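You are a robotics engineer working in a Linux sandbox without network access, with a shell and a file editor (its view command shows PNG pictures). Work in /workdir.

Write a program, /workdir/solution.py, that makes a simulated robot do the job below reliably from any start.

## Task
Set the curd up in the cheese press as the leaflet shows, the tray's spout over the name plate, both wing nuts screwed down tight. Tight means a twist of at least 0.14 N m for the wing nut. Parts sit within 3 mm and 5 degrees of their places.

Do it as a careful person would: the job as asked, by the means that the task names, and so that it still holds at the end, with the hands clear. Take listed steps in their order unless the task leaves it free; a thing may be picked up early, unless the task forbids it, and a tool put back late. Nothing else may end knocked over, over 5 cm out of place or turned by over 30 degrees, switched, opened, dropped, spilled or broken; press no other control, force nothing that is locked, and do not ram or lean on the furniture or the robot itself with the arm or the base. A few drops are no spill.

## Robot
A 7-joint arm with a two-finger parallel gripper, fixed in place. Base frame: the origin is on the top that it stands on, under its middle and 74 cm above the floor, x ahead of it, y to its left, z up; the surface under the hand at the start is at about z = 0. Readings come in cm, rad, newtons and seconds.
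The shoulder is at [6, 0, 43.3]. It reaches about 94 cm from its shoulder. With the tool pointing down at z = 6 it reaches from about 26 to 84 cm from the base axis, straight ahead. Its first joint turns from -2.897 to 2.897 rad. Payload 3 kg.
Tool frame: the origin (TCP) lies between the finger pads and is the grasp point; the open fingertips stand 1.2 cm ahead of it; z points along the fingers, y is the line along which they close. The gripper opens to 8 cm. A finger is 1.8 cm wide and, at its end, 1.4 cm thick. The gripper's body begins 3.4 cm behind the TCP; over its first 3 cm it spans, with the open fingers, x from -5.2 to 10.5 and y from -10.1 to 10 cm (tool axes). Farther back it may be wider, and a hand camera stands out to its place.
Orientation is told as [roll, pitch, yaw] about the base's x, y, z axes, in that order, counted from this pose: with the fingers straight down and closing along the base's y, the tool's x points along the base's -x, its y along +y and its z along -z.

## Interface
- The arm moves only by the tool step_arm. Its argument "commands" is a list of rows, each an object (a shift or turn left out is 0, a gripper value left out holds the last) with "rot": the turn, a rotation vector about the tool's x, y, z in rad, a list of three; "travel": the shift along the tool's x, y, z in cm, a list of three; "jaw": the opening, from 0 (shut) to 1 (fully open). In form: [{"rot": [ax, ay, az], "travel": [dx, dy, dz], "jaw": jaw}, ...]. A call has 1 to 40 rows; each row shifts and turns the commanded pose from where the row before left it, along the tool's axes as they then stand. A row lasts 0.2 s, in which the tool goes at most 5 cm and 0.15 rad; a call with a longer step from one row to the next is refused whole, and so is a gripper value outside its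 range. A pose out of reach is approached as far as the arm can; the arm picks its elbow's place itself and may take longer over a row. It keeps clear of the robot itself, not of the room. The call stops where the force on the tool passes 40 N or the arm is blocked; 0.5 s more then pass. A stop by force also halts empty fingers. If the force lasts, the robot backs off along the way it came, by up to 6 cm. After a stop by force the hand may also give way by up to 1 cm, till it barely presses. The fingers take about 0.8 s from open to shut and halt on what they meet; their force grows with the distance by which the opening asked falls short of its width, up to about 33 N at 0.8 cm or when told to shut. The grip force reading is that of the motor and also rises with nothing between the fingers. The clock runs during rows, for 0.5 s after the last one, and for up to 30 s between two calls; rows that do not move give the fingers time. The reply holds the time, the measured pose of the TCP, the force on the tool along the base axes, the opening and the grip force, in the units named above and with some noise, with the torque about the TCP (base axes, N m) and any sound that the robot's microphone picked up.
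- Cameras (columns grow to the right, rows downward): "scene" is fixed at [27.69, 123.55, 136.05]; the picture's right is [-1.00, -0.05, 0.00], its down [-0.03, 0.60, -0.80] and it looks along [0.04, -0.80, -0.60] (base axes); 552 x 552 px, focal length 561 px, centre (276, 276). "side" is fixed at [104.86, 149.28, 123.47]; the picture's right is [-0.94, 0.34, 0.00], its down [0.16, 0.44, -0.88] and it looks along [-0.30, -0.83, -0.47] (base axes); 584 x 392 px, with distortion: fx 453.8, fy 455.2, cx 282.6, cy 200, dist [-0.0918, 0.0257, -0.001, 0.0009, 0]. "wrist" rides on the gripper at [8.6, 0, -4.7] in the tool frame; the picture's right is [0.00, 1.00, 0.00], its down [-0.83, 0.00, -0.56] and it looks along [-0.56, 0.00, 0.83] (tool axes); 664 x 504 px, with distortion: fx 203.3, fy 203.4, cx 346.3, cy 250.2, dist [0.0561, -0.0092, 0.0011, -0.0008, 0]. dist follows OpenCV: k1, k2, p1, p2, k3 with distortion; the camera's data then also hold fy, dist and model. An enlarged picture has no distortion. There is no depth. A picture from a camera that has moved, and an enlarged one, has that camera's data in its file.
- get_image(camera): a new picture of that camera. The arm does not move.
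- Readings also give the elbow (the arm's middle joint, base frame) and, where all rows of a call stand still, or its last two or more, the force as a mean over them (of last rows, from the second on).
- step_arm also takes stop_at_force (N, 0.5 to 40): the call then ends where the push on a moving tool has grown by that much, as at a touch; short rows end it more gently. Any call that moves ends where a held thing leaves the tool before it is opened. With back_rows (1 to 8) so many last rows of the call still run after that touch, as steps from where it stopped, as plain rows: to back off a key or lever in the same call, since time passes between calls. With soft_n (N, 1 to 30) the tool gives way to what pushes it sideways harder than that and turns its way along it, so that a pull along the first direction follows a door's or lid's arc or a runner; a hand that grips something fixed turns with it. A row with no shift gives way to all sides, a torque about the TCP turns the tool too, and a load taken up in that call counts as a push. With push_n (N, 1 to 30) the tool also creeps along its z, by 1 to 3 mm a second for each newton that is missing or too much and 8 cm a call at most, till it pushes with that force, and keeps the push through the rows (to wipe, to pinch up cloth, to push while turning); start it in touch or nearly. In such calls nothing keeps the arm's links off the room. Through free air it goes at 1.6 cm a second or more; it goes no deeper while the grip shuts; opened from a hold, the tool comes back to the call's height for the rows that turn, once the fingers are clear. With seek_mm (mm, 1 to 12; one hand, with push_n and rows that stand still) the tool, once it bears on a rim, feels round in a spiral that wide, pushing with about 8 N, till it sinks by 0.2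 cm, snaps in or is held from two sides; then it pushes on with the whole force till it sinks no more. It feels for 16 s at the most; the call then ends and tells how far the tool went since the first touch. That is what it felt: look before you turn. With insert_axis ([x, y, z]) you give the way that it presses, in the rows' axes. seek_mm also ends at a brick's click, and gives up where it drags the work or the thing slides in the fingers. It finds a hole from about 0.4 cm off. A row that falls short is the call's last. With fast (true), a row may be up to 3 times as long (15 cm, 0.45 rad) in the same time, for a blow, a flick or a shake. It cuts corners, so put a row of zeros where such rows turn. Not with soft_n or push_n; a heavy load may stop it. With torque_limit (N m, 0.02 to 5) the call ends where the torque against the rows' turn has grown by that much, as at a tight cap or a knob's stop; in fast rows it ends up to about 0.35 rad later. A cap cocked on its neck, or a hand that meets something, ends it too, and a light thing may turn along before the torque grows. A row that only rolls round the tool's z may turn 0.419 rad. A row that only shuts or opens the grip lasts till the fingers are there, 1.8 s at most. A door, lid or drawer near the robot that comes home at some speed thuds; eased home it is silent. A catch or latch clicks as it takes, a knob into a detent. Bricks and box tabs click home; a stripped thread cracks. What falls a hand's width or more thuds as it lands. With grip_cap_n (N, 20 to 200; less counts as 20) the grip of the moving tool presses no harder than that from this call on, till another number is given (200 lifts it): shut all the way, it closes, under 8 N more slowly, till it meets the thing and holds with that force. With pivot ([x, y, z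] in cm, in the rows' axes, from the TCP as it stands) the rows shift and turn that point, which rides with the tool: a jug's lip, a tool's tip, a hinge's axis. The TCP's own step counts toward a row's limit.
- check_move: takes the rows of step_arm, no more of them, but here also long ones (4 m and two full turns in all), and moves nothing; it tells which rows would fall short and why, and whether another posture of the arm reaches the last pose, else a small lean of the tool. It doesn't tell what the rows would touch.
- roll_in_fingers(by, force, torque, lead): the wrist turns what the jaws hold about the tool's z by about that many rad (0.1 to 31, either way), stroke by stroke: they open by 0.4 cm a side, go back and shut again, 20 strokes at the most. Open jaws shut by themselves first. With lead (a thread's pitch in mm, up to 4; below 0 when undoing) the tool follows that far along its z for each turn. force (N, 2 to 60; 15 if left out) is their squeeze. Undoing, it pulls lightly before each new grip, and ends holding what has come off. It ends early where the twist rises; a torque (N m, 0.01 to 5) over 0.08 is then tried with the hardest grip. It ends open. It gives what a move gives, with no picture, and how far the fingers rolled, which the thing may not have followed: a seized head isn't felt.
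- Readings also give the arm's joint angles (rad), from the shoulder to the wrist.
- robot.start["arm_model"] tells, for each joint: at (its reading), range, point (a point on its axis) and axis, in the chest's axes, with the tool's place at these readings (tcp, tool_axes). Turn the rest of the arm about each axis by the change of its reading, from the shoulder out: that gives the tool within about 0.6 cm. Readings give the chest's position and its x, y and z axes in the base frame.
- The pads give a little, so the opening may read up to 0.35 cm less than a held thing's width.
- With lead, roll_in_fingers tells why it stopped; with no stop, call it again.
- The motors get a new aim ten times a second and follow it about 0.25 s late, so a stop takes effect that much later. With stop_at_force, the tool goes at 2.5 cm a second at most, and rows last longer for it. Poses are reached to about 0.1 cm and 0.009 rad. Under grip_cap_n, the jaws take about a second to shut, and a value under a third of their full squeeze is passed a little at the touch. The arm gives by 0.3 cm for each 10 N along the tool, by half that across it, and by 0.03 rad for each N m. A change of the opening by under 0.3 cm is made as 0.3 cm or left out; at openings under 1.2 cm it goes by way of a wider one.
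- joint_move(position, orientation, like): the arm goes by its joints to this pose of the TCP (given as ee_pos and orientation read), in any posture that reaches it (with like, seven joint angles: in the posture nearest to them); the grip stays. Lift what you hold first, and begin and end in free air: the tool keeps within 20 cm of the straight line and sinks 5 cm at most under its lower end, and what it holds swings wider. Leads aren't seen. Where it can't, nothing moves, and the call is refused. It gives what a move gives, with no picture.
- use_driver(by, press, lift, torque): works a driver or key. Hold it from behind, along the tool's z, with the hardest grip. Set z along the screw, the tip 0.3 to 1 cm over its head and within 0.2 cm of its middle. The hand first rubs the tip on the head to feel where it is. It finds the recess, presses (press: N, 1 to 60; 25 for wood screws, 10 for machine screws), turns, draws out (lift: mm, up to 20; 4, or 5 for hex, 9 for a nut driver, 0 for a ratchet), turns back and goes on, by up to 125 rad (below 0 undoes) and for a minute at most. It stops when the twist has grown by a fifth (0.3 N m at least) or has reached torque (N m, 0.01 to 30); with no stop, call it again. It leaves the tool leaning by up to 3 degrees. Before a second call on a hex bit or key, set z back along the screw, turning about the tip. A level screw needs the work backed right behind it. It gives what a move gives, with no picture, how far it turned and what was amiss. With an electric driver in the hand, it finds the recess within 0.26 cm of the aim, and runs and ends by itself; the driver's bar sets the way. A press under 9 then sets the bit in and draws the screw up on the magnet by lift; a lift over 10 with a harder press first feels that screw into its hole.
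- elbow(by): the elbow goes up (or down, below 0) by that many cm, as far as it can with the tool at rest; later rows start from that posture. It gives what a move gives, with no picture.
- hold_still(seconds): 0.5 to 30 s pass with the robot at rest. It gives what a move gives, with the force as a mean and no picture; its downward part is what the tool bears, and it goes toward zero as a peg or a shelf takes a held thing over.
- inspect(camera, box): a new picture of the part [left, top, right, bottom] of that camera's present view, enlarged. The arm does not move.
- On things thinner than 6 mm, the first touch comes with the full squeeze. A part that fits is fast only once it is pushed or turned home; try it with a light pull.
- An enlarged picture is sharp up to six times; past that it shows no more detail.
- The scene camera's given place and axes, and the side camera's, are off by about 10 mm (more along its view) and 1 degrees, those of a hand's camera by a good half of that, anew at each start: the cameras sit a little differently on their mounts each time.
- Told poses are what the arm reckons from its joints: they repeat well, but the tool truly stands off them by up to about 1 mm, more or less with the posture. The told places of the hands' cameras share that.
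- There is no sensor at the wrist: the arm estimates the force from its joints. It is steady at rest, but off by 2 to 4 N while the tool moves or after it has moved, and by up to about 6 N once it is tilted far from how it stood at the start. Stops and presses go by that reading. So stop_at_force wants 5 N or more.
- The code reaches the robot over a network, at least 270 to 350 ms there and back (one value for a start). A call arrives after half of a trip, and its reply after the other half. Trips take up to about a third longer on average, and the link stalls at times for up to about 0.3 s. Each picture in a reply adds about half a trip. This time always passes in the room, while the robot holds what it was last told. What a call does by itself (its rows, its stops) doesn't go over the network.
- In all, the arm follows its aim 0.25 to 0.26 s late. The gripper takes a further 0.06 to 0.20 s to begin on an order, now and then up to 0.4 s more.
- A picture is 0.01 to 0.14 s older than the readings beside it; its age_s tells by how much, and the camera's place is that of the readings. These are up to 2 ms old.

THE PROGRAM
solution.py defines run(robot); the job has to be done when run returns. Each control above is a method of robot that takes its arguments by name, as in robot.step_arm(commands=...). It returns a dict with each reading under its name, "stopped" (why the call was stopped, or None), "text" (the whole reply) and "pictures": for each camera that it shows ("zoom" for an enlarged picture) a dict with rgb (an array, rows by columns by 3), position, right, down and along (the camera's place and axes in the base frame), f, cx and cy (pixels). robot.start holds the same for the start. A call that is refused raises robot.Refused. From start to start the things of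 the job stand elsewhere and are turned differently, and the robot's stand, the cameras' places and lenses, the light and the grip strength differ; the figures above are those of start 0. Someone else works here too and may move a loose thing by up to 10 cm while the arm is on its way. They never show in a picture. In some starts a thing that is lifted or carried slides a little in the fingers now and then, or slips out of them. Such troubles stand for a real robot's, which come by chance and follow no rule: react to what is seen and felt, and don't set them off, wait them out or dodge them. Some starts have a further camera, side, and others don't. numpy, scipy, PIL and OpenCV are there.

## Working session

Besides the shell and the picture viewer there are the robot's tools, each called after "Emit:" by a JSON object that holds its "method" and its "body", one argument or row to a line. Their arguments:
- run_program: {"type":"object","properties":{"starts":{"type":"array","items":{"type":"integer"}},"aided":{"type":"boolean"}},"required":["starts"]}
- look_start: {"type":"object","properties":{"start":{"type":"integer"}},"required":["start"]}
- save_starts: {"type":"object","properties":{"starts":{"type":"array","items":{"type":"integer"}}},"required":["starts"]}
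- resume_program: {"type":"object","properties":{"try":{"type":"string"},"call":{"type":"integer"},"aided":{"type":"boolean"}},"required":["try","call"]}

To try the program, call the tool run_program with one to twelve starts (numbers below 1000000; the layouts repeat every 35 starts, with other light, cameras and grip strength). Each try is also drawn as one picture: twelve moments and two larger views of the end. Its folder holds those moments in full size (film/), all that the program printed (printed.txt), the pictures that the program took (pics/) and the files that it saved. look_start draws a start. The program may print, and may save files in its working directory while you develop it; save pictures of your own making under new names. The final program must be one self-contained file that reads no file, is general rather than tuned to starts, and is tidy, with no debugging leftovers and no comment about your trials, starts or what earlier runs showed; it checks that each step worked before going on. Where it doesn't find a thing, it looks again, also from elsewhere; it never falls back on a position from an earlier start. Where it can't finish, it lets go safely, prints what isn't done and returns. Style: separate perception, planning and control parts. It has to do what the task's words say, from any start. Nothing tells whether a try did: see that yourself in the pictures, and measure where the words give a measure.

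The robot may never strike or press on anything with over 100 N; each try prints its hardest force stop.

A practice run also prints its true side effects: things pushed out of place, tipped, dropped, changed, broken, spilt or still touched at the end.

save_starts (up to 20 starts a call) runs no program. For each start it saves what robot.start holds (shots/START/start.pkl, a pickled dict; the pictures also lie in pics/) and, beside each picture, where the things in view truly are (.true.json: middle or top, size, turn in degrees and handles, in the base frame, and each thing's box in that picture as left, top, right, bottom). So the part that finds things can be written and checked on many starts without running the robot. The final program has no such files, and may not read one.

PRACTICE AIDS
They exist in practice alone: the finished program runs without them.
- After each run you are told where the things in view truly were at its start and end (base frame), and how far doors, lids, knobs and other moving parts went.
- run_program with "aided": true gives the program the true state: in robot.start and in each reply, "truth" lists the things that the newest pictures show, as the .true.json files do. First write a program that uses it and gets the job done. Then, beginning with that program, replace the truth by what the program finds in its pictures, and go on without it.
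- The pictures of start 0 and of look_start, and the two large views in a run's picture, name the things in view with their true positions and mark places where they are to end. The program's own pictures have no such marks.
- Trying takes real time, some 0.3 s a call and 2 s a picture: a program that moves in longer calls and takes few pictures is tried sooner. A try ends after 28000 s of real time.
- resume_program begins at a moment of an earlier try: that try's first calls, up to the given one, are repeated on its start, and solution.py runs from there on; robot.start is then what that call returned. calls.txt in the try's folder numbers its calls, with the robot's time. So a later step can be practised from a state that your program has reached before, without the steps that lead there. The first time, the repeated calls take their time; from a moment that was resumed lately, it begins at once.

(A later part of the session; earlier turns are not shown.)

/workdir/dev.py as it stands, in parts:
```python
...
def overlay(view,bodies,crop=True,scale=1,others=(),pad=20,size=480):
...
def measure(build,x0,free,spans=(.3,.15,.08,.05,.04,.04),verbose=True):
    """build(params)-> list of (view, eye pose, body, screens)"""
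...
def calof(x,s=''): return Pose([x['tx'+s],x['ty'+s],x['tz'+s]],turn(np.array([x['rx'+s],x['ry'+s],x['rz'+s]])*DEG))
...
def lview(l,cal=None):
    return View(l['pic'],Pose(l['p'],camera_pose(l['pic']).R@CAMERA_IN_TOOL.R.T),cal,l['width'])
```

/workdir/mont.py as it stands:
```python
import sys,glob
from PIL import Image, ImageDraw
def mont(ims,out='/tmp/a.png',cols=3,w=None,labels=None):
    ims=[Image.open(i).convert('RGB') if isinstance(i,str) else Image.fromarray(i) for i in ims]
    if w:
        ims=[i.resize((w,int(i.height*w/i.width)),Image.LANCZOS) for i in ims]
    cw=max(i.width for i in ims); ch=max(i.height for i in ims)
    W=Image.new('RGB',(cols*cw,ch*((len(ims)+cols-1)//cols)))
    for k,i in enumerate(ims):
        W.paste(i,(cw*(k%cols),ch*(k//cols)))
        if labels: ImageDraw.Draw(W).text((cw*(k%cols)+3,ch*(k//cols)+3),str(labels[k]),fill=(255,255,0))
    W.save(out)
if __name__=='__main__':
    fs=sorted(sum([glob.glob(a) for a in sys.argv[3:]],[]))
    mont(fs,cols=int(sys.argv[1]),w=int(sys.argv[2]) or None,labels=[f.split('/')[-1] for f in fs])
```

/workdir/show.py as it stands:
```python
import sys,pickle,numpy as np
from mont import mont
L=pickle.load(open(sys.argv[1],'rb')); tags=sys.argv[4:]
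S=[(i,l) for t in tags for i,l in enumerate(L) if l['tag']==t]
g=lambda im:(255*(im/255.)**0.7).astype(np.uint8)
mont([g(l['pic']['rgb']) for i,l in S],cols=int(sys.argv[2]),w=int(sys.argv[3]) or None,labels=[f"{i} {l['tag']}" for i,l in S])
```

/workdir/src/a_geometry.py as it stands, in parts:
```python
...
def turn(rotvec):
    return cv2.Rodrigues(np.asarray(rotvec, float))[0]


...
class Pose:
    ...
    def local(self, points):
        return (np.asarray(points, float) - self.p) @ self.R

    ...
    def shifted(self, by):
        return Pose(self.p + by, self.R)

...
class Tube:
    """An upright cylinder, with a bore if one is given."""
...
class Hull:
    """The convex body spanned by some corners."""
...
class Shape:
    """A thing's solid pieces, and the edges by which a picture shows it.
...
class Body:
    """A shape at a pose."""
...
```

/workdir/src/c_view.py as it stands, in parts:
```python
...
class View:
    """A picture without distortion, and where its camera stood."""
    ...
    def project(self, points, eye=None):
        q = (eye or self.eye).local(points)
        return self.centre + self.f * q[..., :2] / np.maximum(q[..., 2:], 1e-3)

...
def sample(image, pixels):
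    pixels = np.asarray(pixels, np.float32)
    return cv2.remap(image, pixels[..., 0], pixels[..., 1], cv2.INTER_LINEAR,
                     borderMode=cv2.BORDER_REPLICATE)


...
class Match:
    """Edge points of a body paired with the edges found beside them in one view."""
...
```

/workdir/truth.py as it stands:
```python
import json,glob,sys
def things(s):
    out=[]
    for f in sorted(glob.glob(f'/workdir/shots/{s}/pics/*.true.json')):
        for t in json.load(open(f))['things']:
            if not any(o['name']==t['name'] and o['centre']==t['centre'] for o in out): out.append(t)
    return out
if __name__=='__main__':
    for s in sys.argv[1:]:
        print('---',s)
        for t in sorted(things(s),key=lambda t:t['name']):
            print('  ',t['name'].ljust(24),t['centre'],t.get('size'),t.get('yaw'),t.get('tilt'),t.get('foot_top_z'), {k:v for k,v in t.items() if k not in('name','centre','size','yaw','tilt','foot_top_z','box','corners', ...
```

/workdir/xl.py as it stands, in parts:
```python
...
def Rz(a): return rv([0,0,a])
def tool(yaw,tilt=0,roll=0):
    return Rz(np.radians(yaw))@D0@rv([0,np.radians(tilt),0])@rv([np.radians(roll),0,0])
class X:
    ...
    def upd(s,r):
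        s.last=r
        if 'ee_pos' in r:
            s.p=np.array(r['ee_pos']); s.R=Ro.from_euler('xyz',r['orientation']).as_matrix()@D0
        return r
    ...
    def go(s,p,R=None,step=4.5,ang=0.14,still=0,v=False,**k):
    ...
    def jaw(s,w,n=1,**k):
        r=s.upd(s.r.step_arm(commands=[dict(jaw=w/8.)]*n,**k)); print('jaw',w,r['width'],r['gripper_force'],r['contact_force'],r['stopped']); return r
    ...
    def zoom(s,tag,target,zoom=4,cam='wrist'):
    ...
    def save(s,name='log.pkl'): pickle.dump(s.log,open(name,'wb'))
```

View /tmp/a.png

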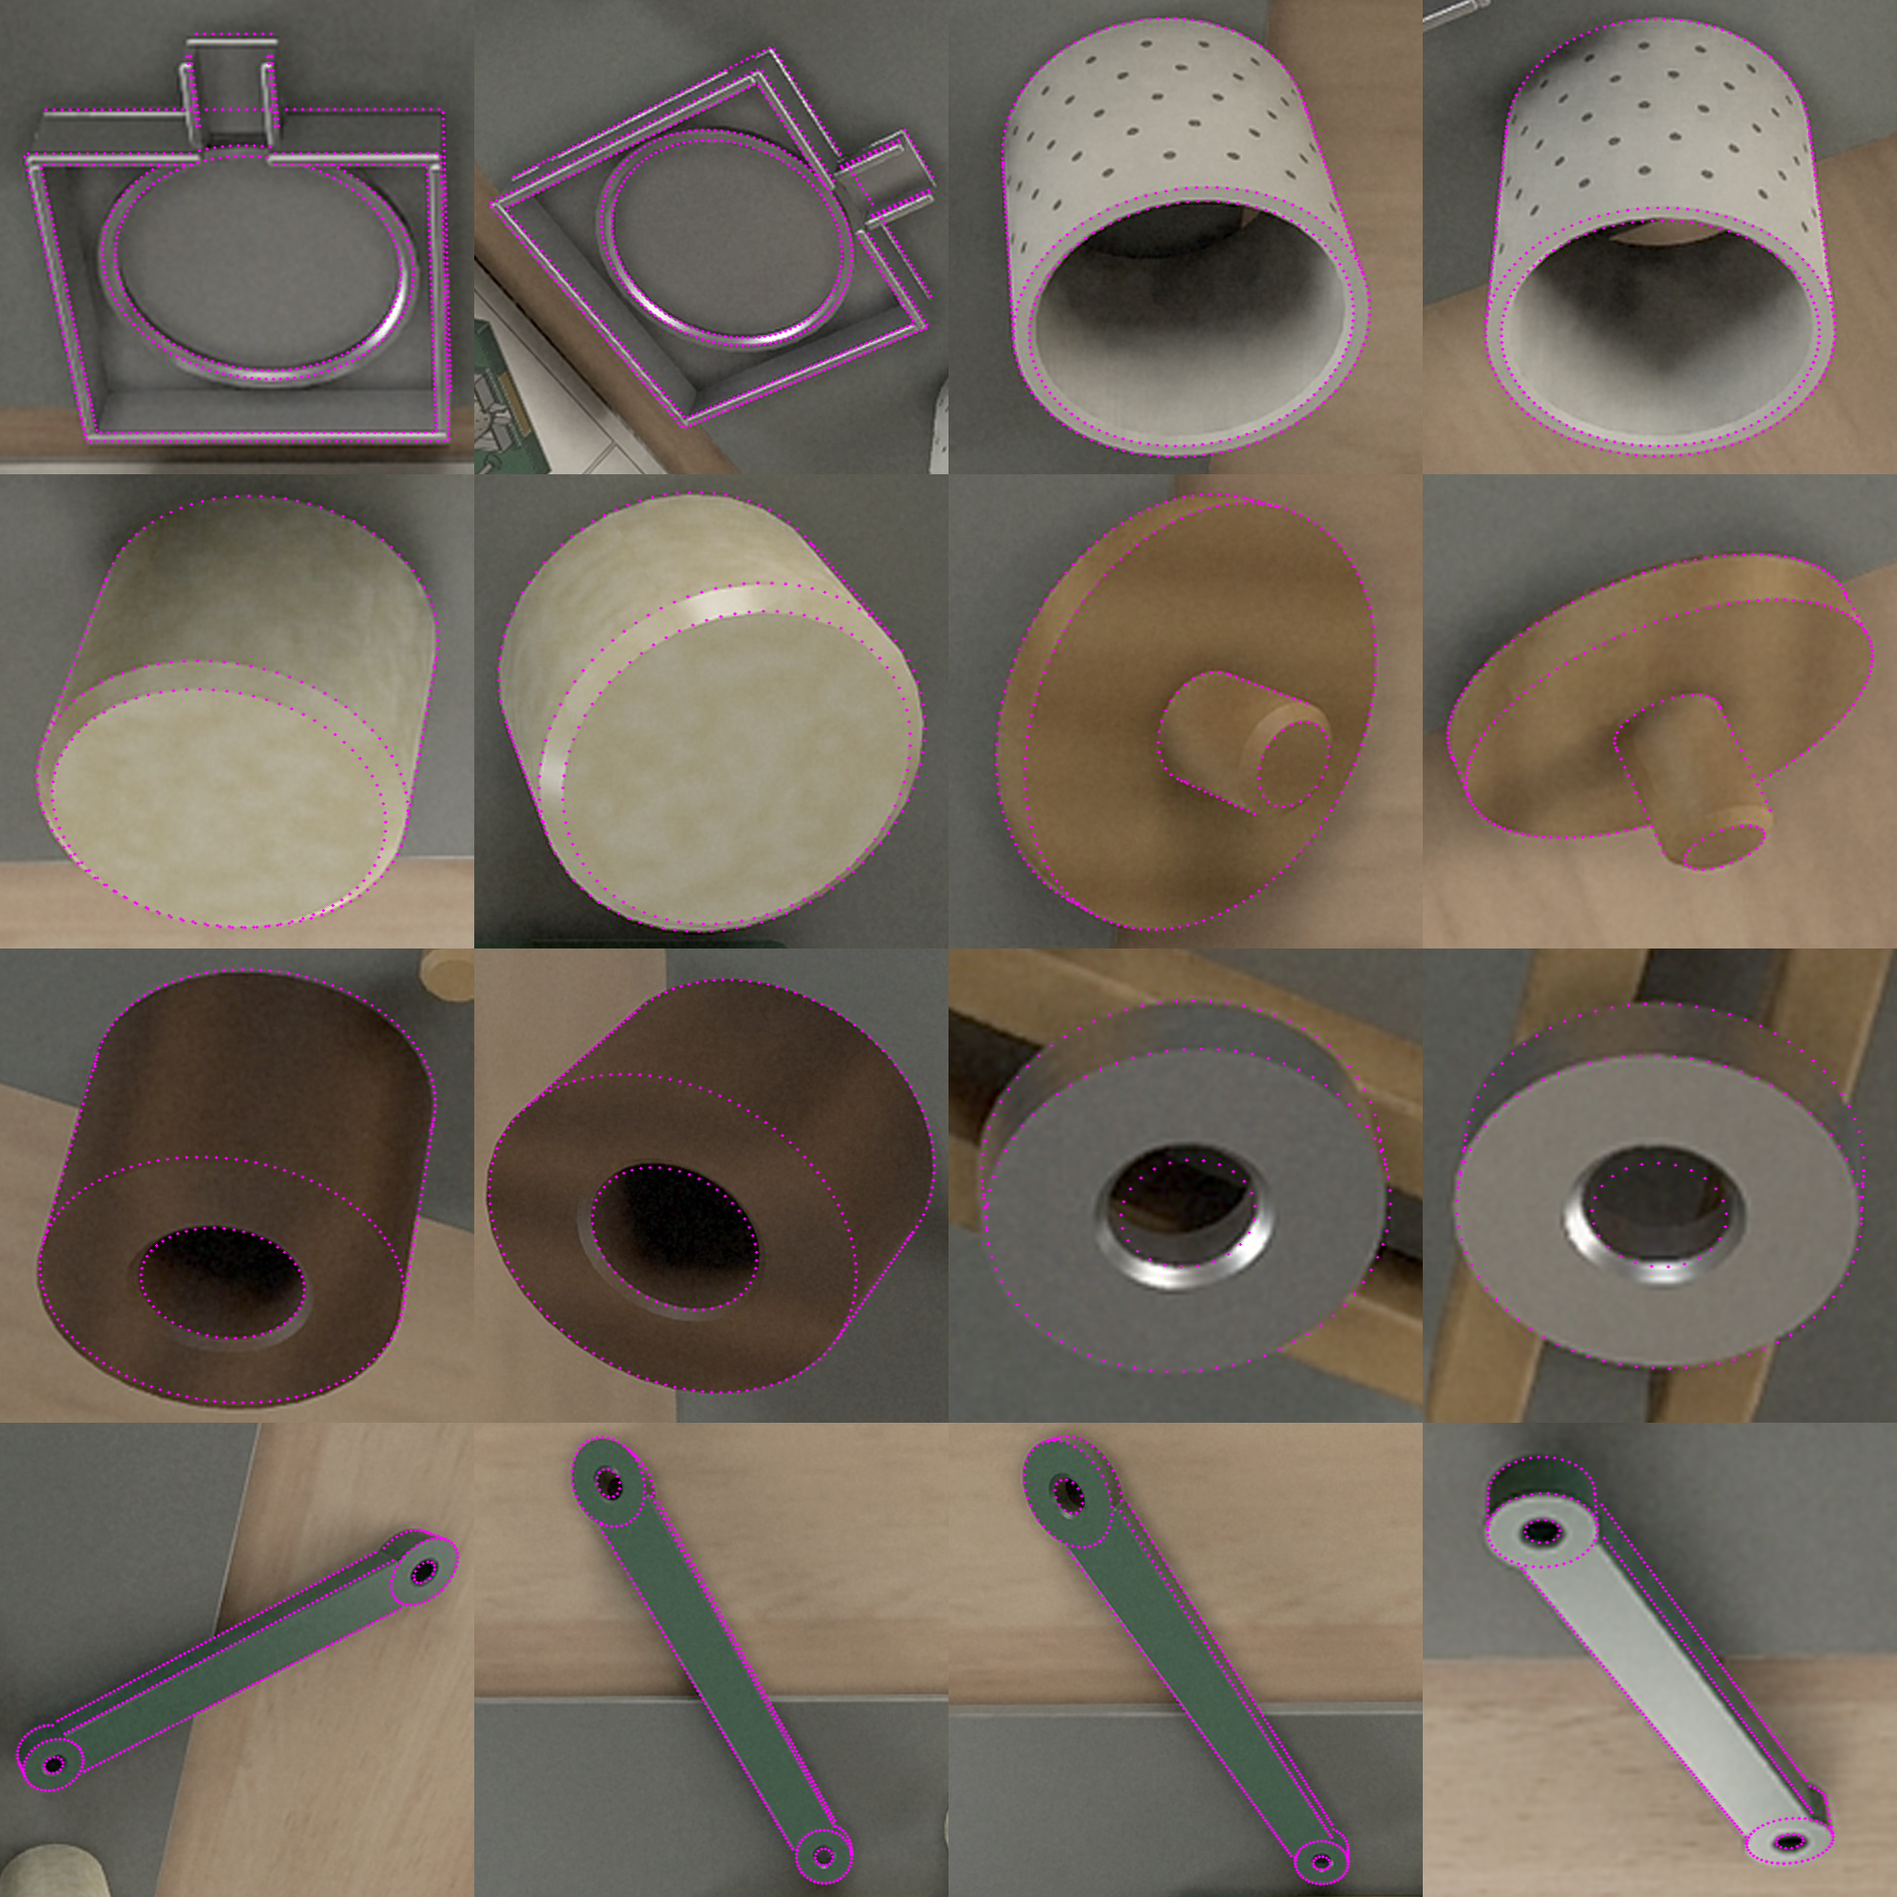

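```bash
cd /workdir; cat > meas3.py <<'EOF'
from dev import *
L=pickle.load(open('runs/005_start4/log.pkl','rb'))
cal=Pose([.117,-.16,.47],turn(np.array([-.1,0,.45])*DEG))
V=lambda *tags:[lview(l,cal) for l in L if l['tag'] in tags]
S=(-1,1)
def nut(x):
    W=[(x[f'u{i}'],x[f'w{i}']) for i in range(6)]; t=x['t']
    so=[Tube(x['r'],0,x['h'],x['bo'])]+[Hull([(s*u,q*t,w) for u,w in W for q in S]) for s in S]
    li=[((s*a[0],q*t,a[1]),(s*b[0],q*t,b[1])) for s in S for q in S for a,b in zip(W,W[1:])]+[((s*u,-t,w),(s*u,t,w)) for s in S for u,w in W[1:5]]
    return Shape(so,li,[(x['r'],0,0,0),(x['r'],x['h'],0,0),(x['bo'],0,0,0),(x['bo'],x['h'],0,0)],[(x['r'],0,x['h'],0,0)],step=.06)
x=dict(r=.85,h=1.2,bo=.5,t=.2)
for i,(u,w) in enumerate([(0.75,0.25),(1.45,0.5),(2.1,1.35),(2.1,2.0),(1.5,2.1),(0.8,1.2)]): x[f'u{i}']=u; x[f'w{i}']=w
def np_(x,s):
    R=turn(Z*x['yaw'+s]*DEG)@turn(X*x['a'+s]*DEG)@turn(Z*x['b'+s]*DEG); return Pose(np.array([x['x'+s],x['y'+s],x['z'+s]])-R@[0,0,1.05],R)
vs={'1':V('nut1'),'2':V('nut2')}
for s,(cx,cy,yw) in {'1':(31.25,-6.65,-95),'2':(25.25,-4.35,74)}.items():
    best=None
    for yaw in (yw,yw+180):
        for b in (-20,20):
            y=dict(x,**{'x'+s:cx,'y'+s:cy,'z'+s:2.05,'yaw'+s:yaw,'a'+s:90,'b'+s:b})
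            bd=lambda y:[(v,v.eye,Body(nut(y),np_(y,s)),()) for v in vs[s]]
            y=measure(bd,y,[k+s for k in 'x y z yaw a b'.split()],spans=(.4,.3,.2,.15,.1),verbose=False)
            sc=np.mean([ (m.trust*(abs(m.offset)<2)).mean() for m in [Match(v,b_,.1) for v,e,b_,_ in bd(y)]])
            if best is None or sc>best[0]: best=sc,y
    x=best[1]
build=lambda y:[(v,v.eye,Body(nut(y),np_(y,s)),()) for s in '12' for v in vs[s]]
x=measure(build,x,[k+s for k in 'x y z yaw a b'.split() for s in '12']+'r h bo t u1 u2 u3 u4 w0 w1 w2 w3 w4 w5'.split(),spans=(.2,.15,.15,.1,.1,.07,.05,.05))
mont([overlay(v,[b],size=400,pad=8) for v,e,b,s in build(x)],cols=4)
EOF
python3 meas3.py
```

```text
support 0.39 x1=31.297(0.002) x2=25.298(0.002) y1=-6.640(0.002) y2=-4.311(0.002) z1=2.039(0.003) z2=2.051(0.003) yaw1=-95.253(0.071) yaw2=73.577(0.074) a1=90.213(0.117) a2=89.575(0.130) b1=-16.551(0.113) b2=-17.880(0.108) r=0.824(0.002) h=1.204(0.002) bo=0.480(0.005) t=0.177(0.002) u1=1.504(0.006) u2=2.092(0.003) u3=1.989(0.003) u4=1.303(0.005) w0=0.210(0.006) w1=0.511(0.006) w2=1.402(0.006) w3=2.088(0.004) w4=2.088(0.004) w5=1.342(0.007)
```

View /tmp/a.png

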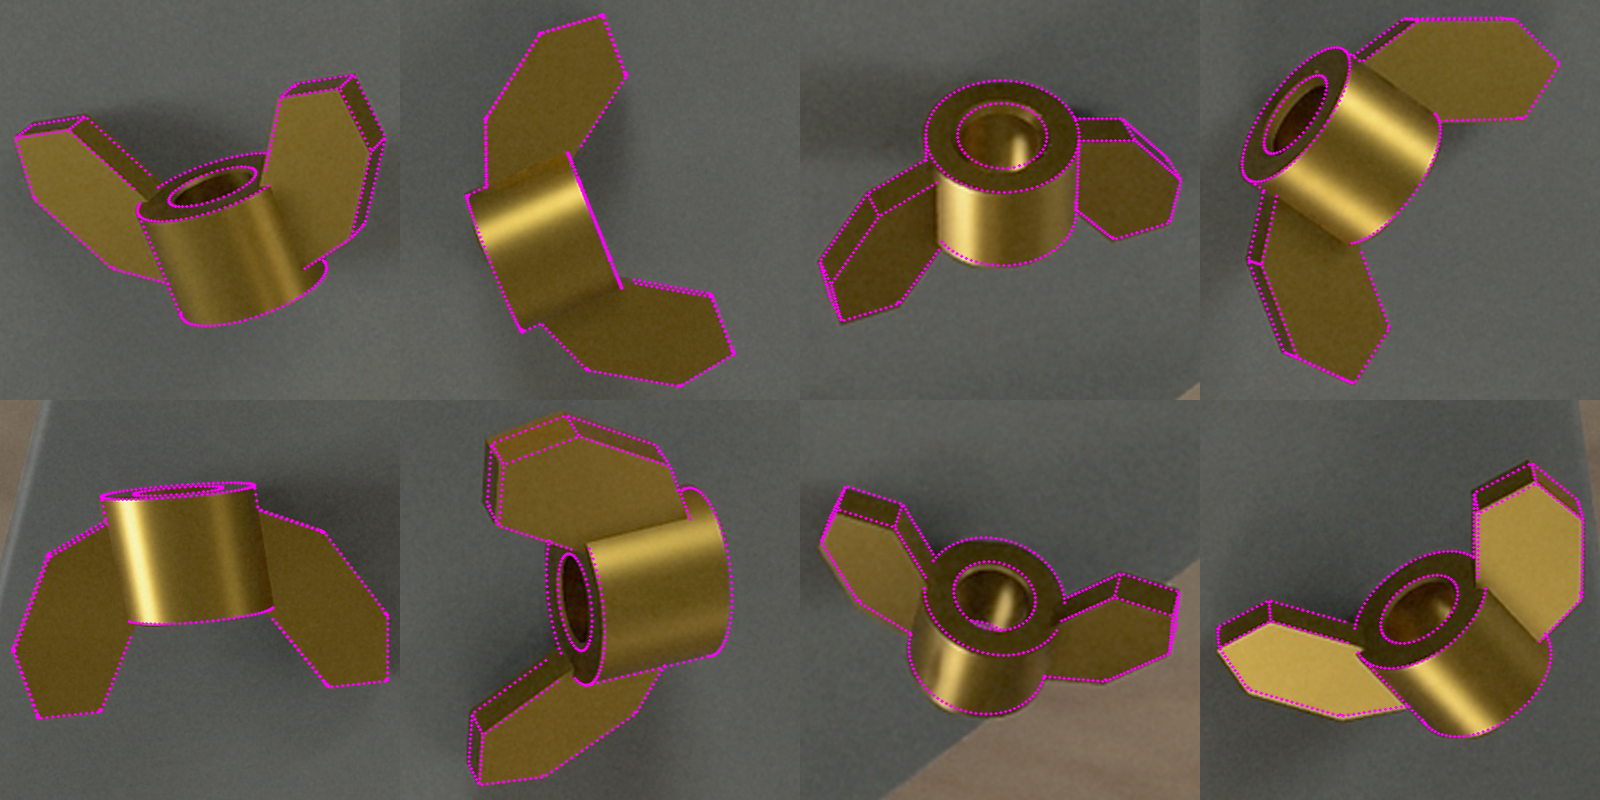

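```bash
cd /workdir; cat > solution.py <<'EOF'
import sys; sys.path.insert(0,'/workdir')
from xl import *
def run(robot):
    x=X(robot)
    bed=np.array([49.85,1.77,0]); Rb=Rz(np.radians(-135)); B=lambda *p:bed+Rb@np.array(p)
    def tr(n):
        r=robot.get_image(camera='scene'); print([ (t['centre'],t['yaw'],t['tilt']) for t in r['truth'] if n in t['name']])
    nut=B(26,-8.5,1.2); print(nut)
    R=tool(45)
    x.go(nut+[0,0,28],R); x.jaw(4); x.go(nut+[0,0,8],R); x.zoom('a',nut,5)
    x.go(nut+[0,0,1.45],R,stop_at_force=8); x.zoom('a',nut+[0,0,1],5)
    x.jaw(0); x.go(nut+[0,0,4],R,step=1); x.go(nut+[0,0,22],R); x.zoom('a',x.p,5)
    post=B(8.5,0,18.3)
    x.go(post+[0,0,2.5],R,still=2); x.go(post+[0,0,2.5],R,still=2); x.zoom('a',x.p-[0,0,1],5)
    x.go(post+[0,0,0.5],R,step=.15,stop_at_force=6,v=True); x.zoom('a',x.p-[0,0,1],5)
    print(x.upd(robot.hold_still(seconds=.5))['text'])
    x.jaw(4); x.zoom('a',x.p-[0,0,1],5)
    x.upd(robot.hold_still(seconds=2)); x.zoom('a',x.p-[0,0,1],5); tr('nut')
    for i in range(2):
        r=x.upd(robot.roll_in_fingers(by=31,force=20,torque=.18,lead=1.25)); print(r['text']); x.zoom('a',x.p-[0,0,1],5); tr('nut')
    x.save()
EOF
```

```text
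(no output)
```

Emit:
{"method": "run_program", "body": {
  "starts": [0],
  "aided": true
}}

```text
start 0: the program ran to its end; ended at 36 s after 27 calls; force stops 0; side effects: cp bed is still touched; picture: runs/006_start0/film.png
truly, at the start (base frame, cm): whey tray middle [68.8, 11.1, 2.3], turned -135.0 degrees; drained curd middle [76.2, 19.4, 3.6], turned -150.0 degrees; cheese mould middle [50.8, 20.9, 4.5], turned 159.0 degrees; follower disc middle [58.8, 37.9, 2.5], turned -91.0 degrees; pressure block middle [59.8, -13.0, 1.4], turned -163.0 degrees; press crossbar middle [37.5, 12.7, 1.9], turned -82.0 degrees; press spring middle [43.4, -12.7, 2.6], turned -99.0 degrees; thick washer middle [38.5, -11.0, 2.3], turned -135.0 degrees; press spring middle [44.0, -22.1, 2.6], turned -79.0 degrees; thick washer middle [33.6, -15.9, 2.3], turned -135.0 degrees; wing nut middle [22.3, -17.3, 2.1], turned 25.0 degrees; wing nut middle [25.5, -10.6, 2.3], turned -135.0 degrees; cheese press bed middle [49.9, 1.8, 9.7], turned -135.0 degrees; grey dairy board middle [48.4, 3.2, 1.3], turned -135.0 degrees; yellow t-shirt middle [57.5, -28.5, 3.2], its own corners (two of the hem, then the upper outer ends) [[53.0, -24.4, 0.2], [57.2, -27.8, 0.1], [52.8, -38.0, 0.1], [59.4, -19.4, 0.1]], the middle of its top edge [62.7, -35.0, 0.3], 19% lying open; cheese press leaflet middle [86.8, 2.8, 13.3], turned -135.0 degrees
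truly, at the end (base frame, cm): whey tray middle [68.8, 11.1, 2.3], turned -135.0 degrees; drained curd middle [76.2, 19.4, 3.6], turned -150.0 degrees; cheese mould middle [50.8, 20.9, 4.5], turned 159.0 degrees; follower disc middle [58.8, 37.9, 2.5], turned -91.0 degrees; pressure block middle [59.8, -13.0, 1.4], turned -163.0 degrees; press crossbar middle [37.5, 12.7, 1.9], turned -82.0 degrees; press spring middle [43.4, -12.7, 2.6], turned -99.0 degrees; thick washer middle [38.5, -11.0, 2.3], turned -135.0 degrees; press spring middle [44.0, -22.1, 2.6], turned -79.0 degrees; thick washer middle [33.6, -15.9, 2.3], turned -135.0 degrees; cheese press bed middle [49.9, 1.8, 9.7], turned -135.0 degrees; grey dairy board middle [48.4, 3.2, 1.3], turned -135.0 degrees; yellow t-shirt middle [57.5, -28.5, 3.2], its own corners (two of the hem, then the upper outer ends) [[53.0, -24.4, 0.2], [57.2, -27.8, 0.1], [52.8, -38.0, 0.1], [59.4, -19.4, 0.1]], the middle of its top edge [62.7, -35.0, 0.3], 19% lying open; cheese press leaflet middle [86.8, 2.8, 13.3], turned -135.0 degrees
] err [3.32 0.68 4.03] [ 0.008  0.012 -0.087] None [0.3, 0.3, 0.4] 0.0 25.9 []
go [43.84 -4.24 20.8 ] err [ 0.03  0.08 -0.03] [0.001 0.006 0.002] None [-1.4, 0.3, 0.3] 0.0 25.8 []
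go [43.84 -4.24 20.8 ] err [ 0.   -0.05  0.01] [ 0.001 -0.003  0.002] None [-0.5, -0.3, -0.3] 0.0 25.9 []
go [43.84 -4.24 18.8 ] err [0.01 0.02 0.69] [ 0.001 -0.003  0.002] stopped in row 12: the force on the tool changed by as much as was asked; the commanded pose now lies on the row's line, as far along as the tool got [0.0, 0.0, -0.1] 0.0 26.2 []
time: 20.8
ee_pos: [43.85, -4.22, 19.49]
orientation: [-0.001, -0.003, 0.787]
contact_force: [0.0, 0.0, -0.1]
ft_torque: [0.15, 0.09, 0.14]
width: 0.0
gripper_force: 26.2
joint angles: [-1.538, -1.389, 1.674, 2.651, 1.58, 1.361, -1.826]
elbow: [13.12, 31.51, 48.2]
joints allow a turn about the tool's z of: [3.84, -1.745]
chest position: [0.01, -0.0, 43.31]
chest axes: [[1.0, 0.0, 0.0], [0.0, 1.0, 0.0], [0.0, 0.0, 1.0]]
stopped in row 12: the force on the tool changed by as much as was asked; the commanded pose now lies on the row's line, as far along as the tool got
time: 22.7
ee_pos: [43.85, -4.23, 19.49]
orientation: [-0.001, -0.003, 0.787]
contact_force: [0.1, -0.2, -0.1]
mean force: [-0.03, -0.12, -0.08]
ft_torque: [0.17, 0.11, 0.11]
width: 0.0
gripper_force: 25.7
joint angles: [-1.538, -1.389, 1.674, 2.651, 1.58, 1.361, -1.826]
elbow: [13.12, 31.51, 48.2]
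chest position: [0.01, -0.0, 43.31]
chest axes: [[1.0, 0.0, 0.0], [0.0, 1.0, 0.0], [0.0, 0.0, 1.0]]
jaw 4 4.01 0.1 [-0.1, -0.2, -0.3] None
[]
time: 31.9
ee_pos: [43.83, -4.26, 19.49]
orientation: [-0.002, -0.003, 0.789]
contact_force: [-0.1, 0.2, -0.5]
mean force: [-0.13, 0.06, -0.36]
ft_torque: [0.0, 0.08, 0.08]
width: 0.0
gripper_force: 18.6
joint angles: [-1.538, -1.388, 1.674, 2.651, 1.578, 1.361, -1.829]
elbow: [13.2, 31.5, 48.21]
chest position: [0.01, -0.0, 43.31]
chest axes: [[1.0, 0.0, 0.0], [0.0, 1.0, 0.0], [0.0, 0.0, 1.0]]
fingers rolled: 0.0
strokes: 0
stopped: the jaws are shut, and hold nothing
[]
time: 35.2
ee_pos: [43.83, -4.26, 19.49]
orientation: [-0.002, -0.003, 0.789]
contact_force: [-0.1, 0.1, -0.7]
mean force: [-0.07, 0.1, -0.55]
ft_torque: [0.0, 0.03, 0.08]
width: 0.0
gripper_force: 18.6
joint angles: [-1.538, -1.388, 1.674, 2.651, 1.578, 1.361, -1.829]
elbow: [13.2, 31.5, 48.21]
chest position: [0.01, -0.0, 43.31]
chest axes: [[1.0, 0.0, 0.0], [0.0, 1.0, 0.0], [0.0, 0.0, 1.0]]
fingers rolled: 0.0
strokes: 0
stopped: the jaws are shut, and hold nothing
[]
```

```bash
cd /workdir; head -12 runs/006_start0/printed.txt | cut -c1-400; python3 show.py runs/006_start0/log.pkl 4 400 a
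```

```text
[ 25.45481605 -10.60436867   1.2       ]
go [ 25.45 -10.6   29.2 ] err [3.25 0.96 0.04] [ 0.     0.    -0.094] None [0.0, 0.2, 0.2] 7.99 0.0 []
jaw 4 4.01 0.1 [0.0, 0.3, 0.2] None
go [ 25.45 -10.6    9.2 ] err [ 3.25  0.99 19.64] [ 0.001  0.001 -0.096] None [-0.1, 0.2, 1.4] 4.01 0.2 []
go [ 25.45 -10.6    2.65] err [ 3.38  0.89 25.69] [ 0.     0.01  -0.085] None [-0.4, -0.6, 1.1] 4.01 0.0 []
jaw 0 0.0 26.0 [-0.5, -0.7, 1.0] None
go [ 25.45 -10.6    5.2 ] err [ 3.47  0.71 22.25] [ 0.008  0.012 -0.087] None [0.3, 0.0, 0.2] 0.0 25.9 []
go [ 25.45 -10.6   23.2 ] err [3.32 0.68 4.03] [ 0.008  0.012 -0.087] None [0.3, 0.3, 0.4] 0.0 25.9 []
go [43.84 -4.24 20.8 ] err [ 0.03  0.08 -0.03] [0.001 0.006 0.002] None [-1.4, 0.3, 0.3] 0.0 25.8 []
go [43.84 -4.24 20.8 ] err [ 0.   -0.05  0.01] [ 0.001 -0.003  0.002] None [-0.5, -0.3, -0.3] 0.0 25.9 []
go [43.84 -4.24 18.8 ] err [0.01 0.02 0.69] [ 0.001 -0.003  0.002] stopped in row 12: the force on the tool changed by as much as was asked; the commanded pose now lies on the row's line, as far along as the tool got [0.0, 0.0, -0.1] 0.0 26.2 []
time: 20.8
```

View /tmp/a.png

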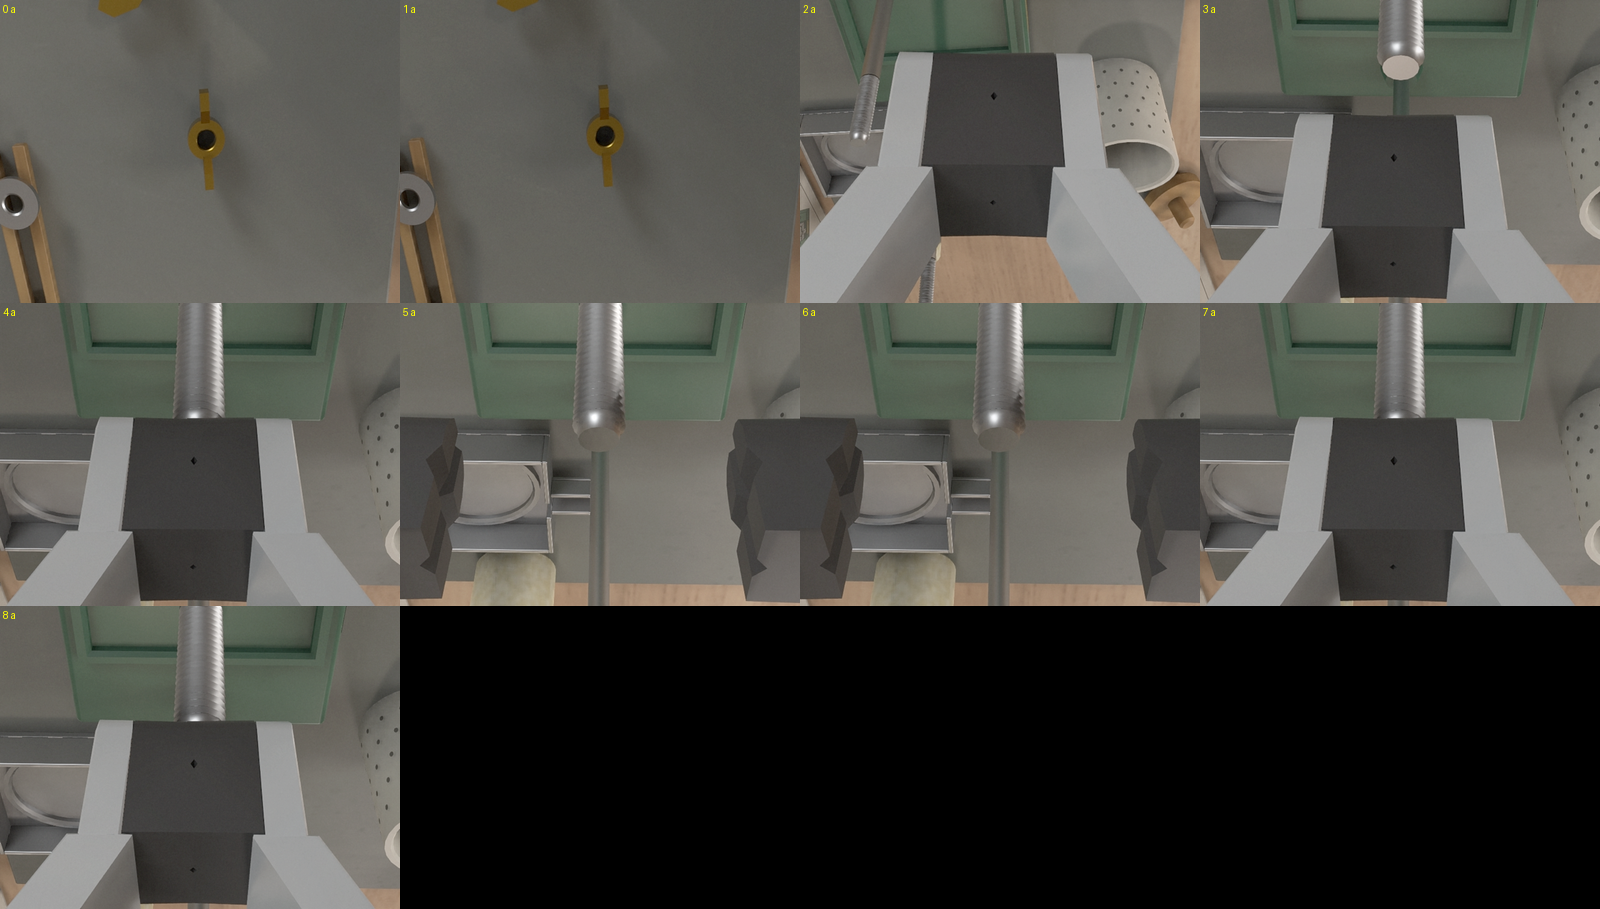

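```bash
cd /workdir; cat > meas4.py <<'EOF'
from dev import *
L=[l for l in pickle.load(open('runs/004_start4/log.pkl','rb')) if l['tag']=='g']
S=(-1,1)
def boxl(xs,ys,zs,T=Pose()):
    c=list(itertools.product(xs,ys,zs)); return [(T(a),T(b)) for a in c for b in c if a<b and sum(p!=q for p,q in zip(a,b))==1],Hull(T(c))
def hand(x):
    li=[];so=[]
    for a in [((x['b0'],x['b1']),(-x['by'],x['by']),(x['bz0'],x['bz1']))]+[((-.88,.88),tuple(sorted((s*4,s*5.4))),(-.45,1.2)) for s in S]:
        l,h=boxl(*a); li+=l; so.append(h)
    l,h=boxl((-x['cw'],x['cw']),(-x['cw'],x['cw']),(x['c0'],x['c1']),CAMERA_IN_TOOL.shifted([x['cx'],0,x['cz']])); li+=l; so.append(h)
    l,h=boxl((-x['hx'],x['hx']),(-10,10),(-9.5,x['hz'])); so.append(h); li+=[q for q in l if q[0][2]>-5 and q[1][2]>-5 and abs(q[0][1]-q[1][1])>1]
    return Shape(so,li,step=.25)
x=dict(b0=-5.2,b1=-3.1,by=1.7,bz0=-9.5,bz1=-5.8,cw=1.25,c0=-2.6,c1=-.1,cx=0,cz=0,hx=1.8,hz=-3.7,tx=0,ty=0,tz=0,rx=0,ry=0,rz=0)
vs=[View(l['pic']) for l in L]
build=lambda x:[(v,v.told@calof(x),Body(hand(x),Pose(l['p'],l['R'])),()) for v,l in zip(vs,L)]
import sys
x.update(tx=float(sys.argv[1]),ty=float(sys.argv[2]))
if len(sys.argv)>3:
    x=measure(build,x,'tx ty tz rz'.split(),spans=(.8,.6,.4,.3))
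    x=measure(build,x,'tx ty tz rz b0 b1 by bz0 bz1 cw c0 c1 cx cz hx hz'.split(),spans=(.7,.5,.4,.3,.2,.2))
for v,e,b,s in build(x): v.eye=e
mont([overlay(v,[b],size=500,pad=8) for v,e,b,s in [build(x)[i] for i in (0,1,3,5)]],cols=4)
EOF
python3 meas4.py 0 0
```

```text
(no output)
```

View /tmp/a.png

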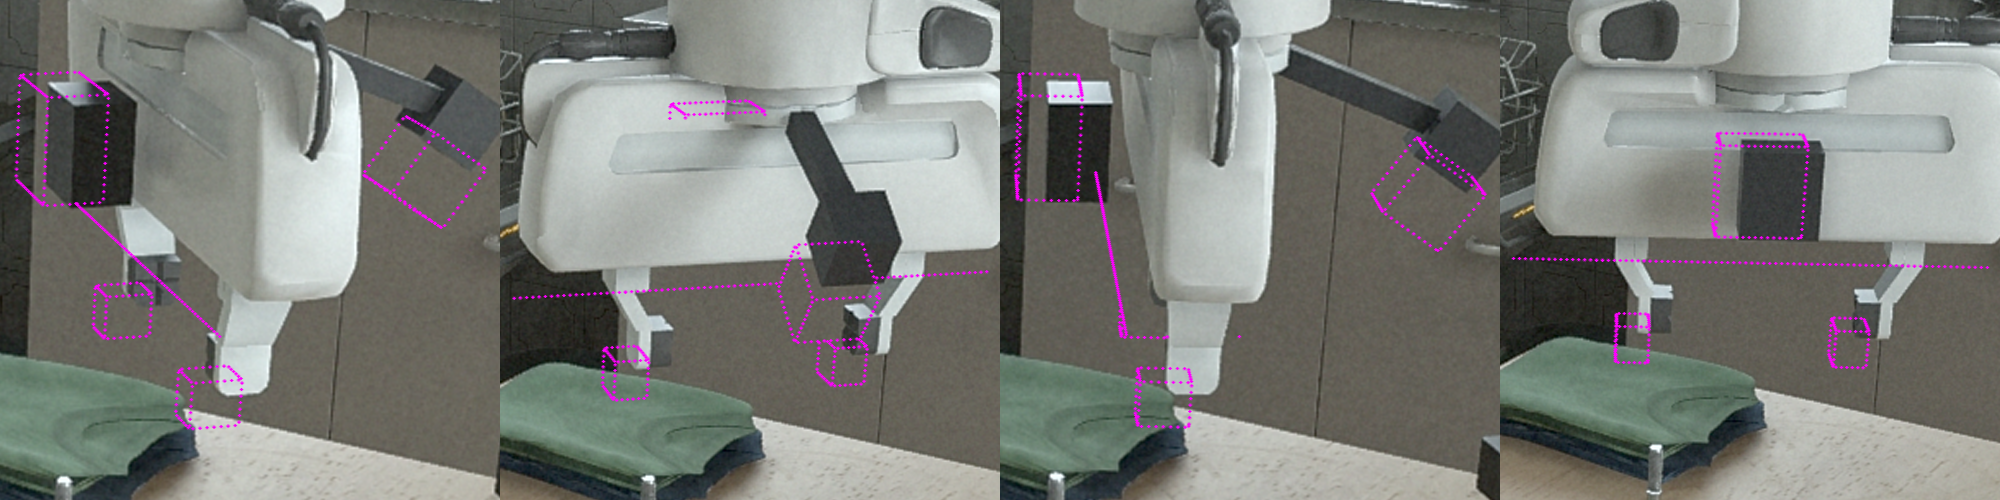

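```bash
cd /workdir; sed -i 's/bz0=-9.5,bz1=-5.8/bz0=-8.4,bz1=-4.6/; s/cx=0,cz=0/cx=0.2,cz=-0.7/' meas4.py; python3 meas4.py -0.95 1.15 fit
```

```text
support 0.29 tx=-1.037(0.009) ty=1.041(0.007) tz=-0.167(0.045) rz=-0.126(0.029)
support 0.38 tx=-0.935(0.009) ty=1.241(0.008) tz=0.338(0.053) rz=-0.142(0.028) b0=-5.167(0.007) b1=-3.023(0.008) by=1.672(0.006) bz0=-7.910(0.009) bz1=-4.395(0.008) cw=1.185(0.003) c0=-2.363(0.183) c1=-0.007(0.183) cx=-0.394(0.103) cz=-0.703(0.151) hx=1.639(0.007) hz=-3.363(0.006)
```

View /tmp/a.png

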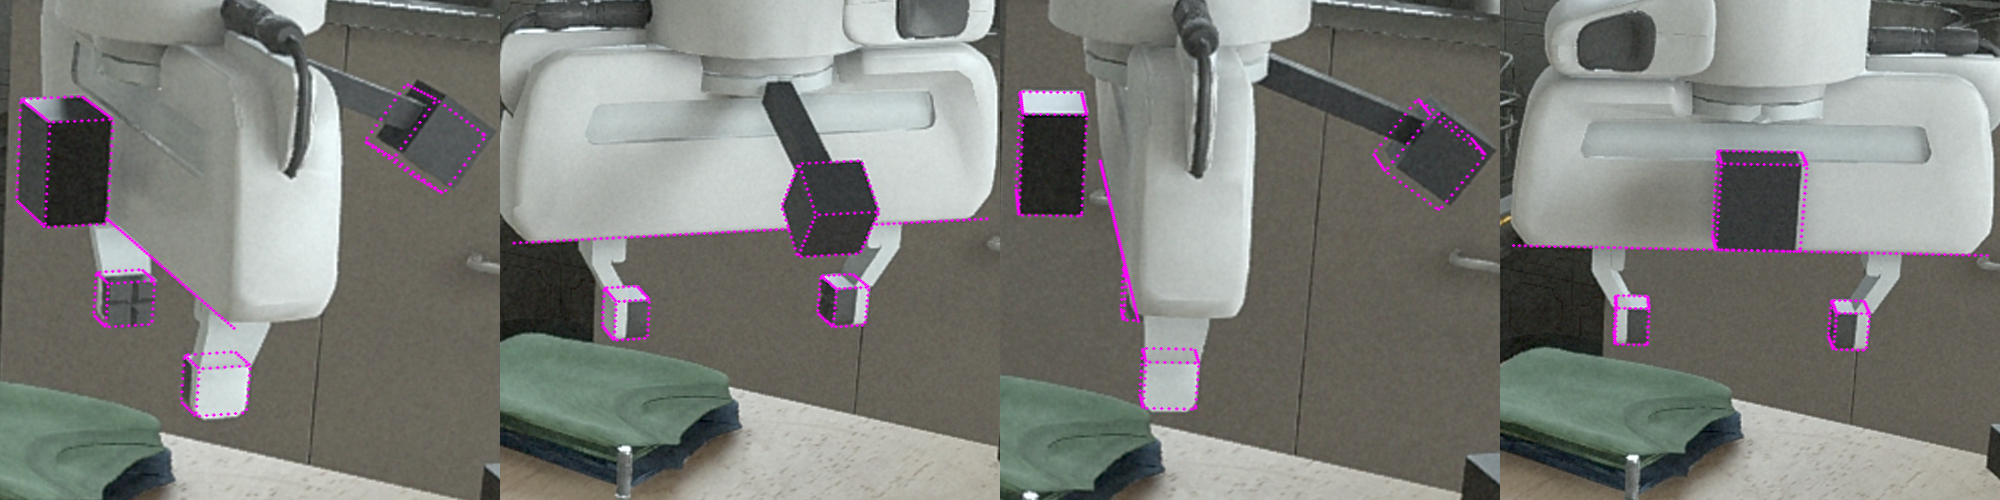

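```bash
cd /workdir; cat > meas5.py <<'EOF'
from dev import *
L=pickle.load(open('runs/005_start4/log.pkl','rb'))
cal=Pose([.117,-.16,.47],turn(np.array([-.1,0,.45])*DEG))
bed=Pose([53.38,12.37,0],turn(Z*-135*DEG))
def ortho(v,z,xs,ys,res):
    gx,gy=np.meshgrid(np.arange(*xs,res),np.arange(ys[1],ys[0],-res)); im=sample(v.rgb,v.project(bed(np.stack([gx,gy,0*gx+z],-1))))
    im=np.ascontiguousarray((255*(im/255.)**.7).astype(np.uint8))
    for a in range(int(xs[0]),int(xs[1])):
        if a%2==0: cv2.line(im,(int((a-xs[0])/res),0),(int((a-xs[0])/res),999),(255,0,255),1); cv2.putText(im,str(a),(int((a-xs[0])/res)+2,12),0,.4,(255,255,0))
    for a in range(int(ys[0]),int(ys[1])):
        if a%2==0: cv2.line(im,(0,int((ys[1]-a)/res)),(999,int((ys[1]-a)/res)),(255,0,255),1); cv2.putText(im,str(a),(0,int((ys[1]-a)/res)-2),0,.4,(255,255,0))
    return im
ims=[ortho(lview(L[i],cal),z,(12,36),(-10,14),.04) for i,z in((29,2.0),(22,2.5))]
ims.append(ortho(lview(L[48],cal),0,(-50,-2),(-6,42),.08))
mont(ims)
from truth import things
for s in range(35):
    T=things(s); b=[t for t in T if t['name']=='cheese press bed']
    if not b: continue
    B=Pose(b[0]['centre'][:2]+[0],turn(Z*b[0]['yaw']*DEG))
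    o=[(t['name'][-7:],B.local(t['centre']).round(1).tolist(),t.get('yaw',b[0]['yaw'])-b[0]['yaw']) for t in T if any(k in t['name'] for k in('leaflet','shirt','board'))]
    print(s,o,[t['name'] for t in T if not any(k in t['name'] for k in('leaflet','shirt','board','press','tray','curd','mould','follower','washer','nut'))]) if any('leaf' in a[0] for a in o) or s>25 else 0
EOF
python3 meas5.py
```

```text
0 [('y board', [0.1, -2.1, 1.3], 0.0), ('t-shirt', [16.1, 26.8, 3.2], 0.0), ('leaflet', [-26.8, 25.4, 13.3], 0.0)] []
5 [('t-shirt', [16.0, 26.8, 3.2], 0.0), ('y board', [-0.0, -2.0, 1.3], 0.0), ('leaflet', [-21.4, 26.9, 13.3], -2.0)] []
14 [('leaflet', [-26.6, 30.2, 13.3], -1.0), ('y board', [-0.0, -2.0, 1.3], 0.0)] []
15 [('y board', [-0.0, -2.0, 1.3], 0.0), ('t-shirt', [16.0, 26.8, 3.2], 0.0), ('leaflet', [-22.9, 27.1, 13.3], -1.0)] []
23 [('t-shirt', [16.0, 26.8, 3.2], 0.0), ('y board', [-0.0, -2.0, 1.3], 0.0), ('leaflet', [-16.3, 26.2, 13.3], 2.0)] []
26 [('y board', [-0.0, -2.0, 1.3], 0.0), ('t-shirt', [16.1, 26.8, 3.2], 0.0)] []
28 [('y board', [-0.0, -2.0, 1.3], 0.0), ('leaflet', [-14.9, 28.5, 13.3], -1.0)] []
29 [('y board', [-0.0, -2.0, 1.3], 0.0)] []
30 [('y board', [-0.0, -2.0, 1.3], 0.0), ('leaflet', [-17.6, 27.8, 13.3], 1.0)] []
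31 [('y board', [-0.0, -2.0, 1.3], 0.0)] []
32 [('y board', [-0.0, -2.0, 1.3], 0.0)] []
33 [('y board', [-0.1, -2.1, 1.3], 0.0), ('t-shirt', [16.1, 26.8, 3.2], 0.0)] []
34 [('y board', [-0.0, -2.0, 1.3], 0.0), ('t-shirt', [16.0, 26.9, 3.2], 0.0), ('leaflet', [-16.5, 29.7, 13.3], -3.0)] []
```

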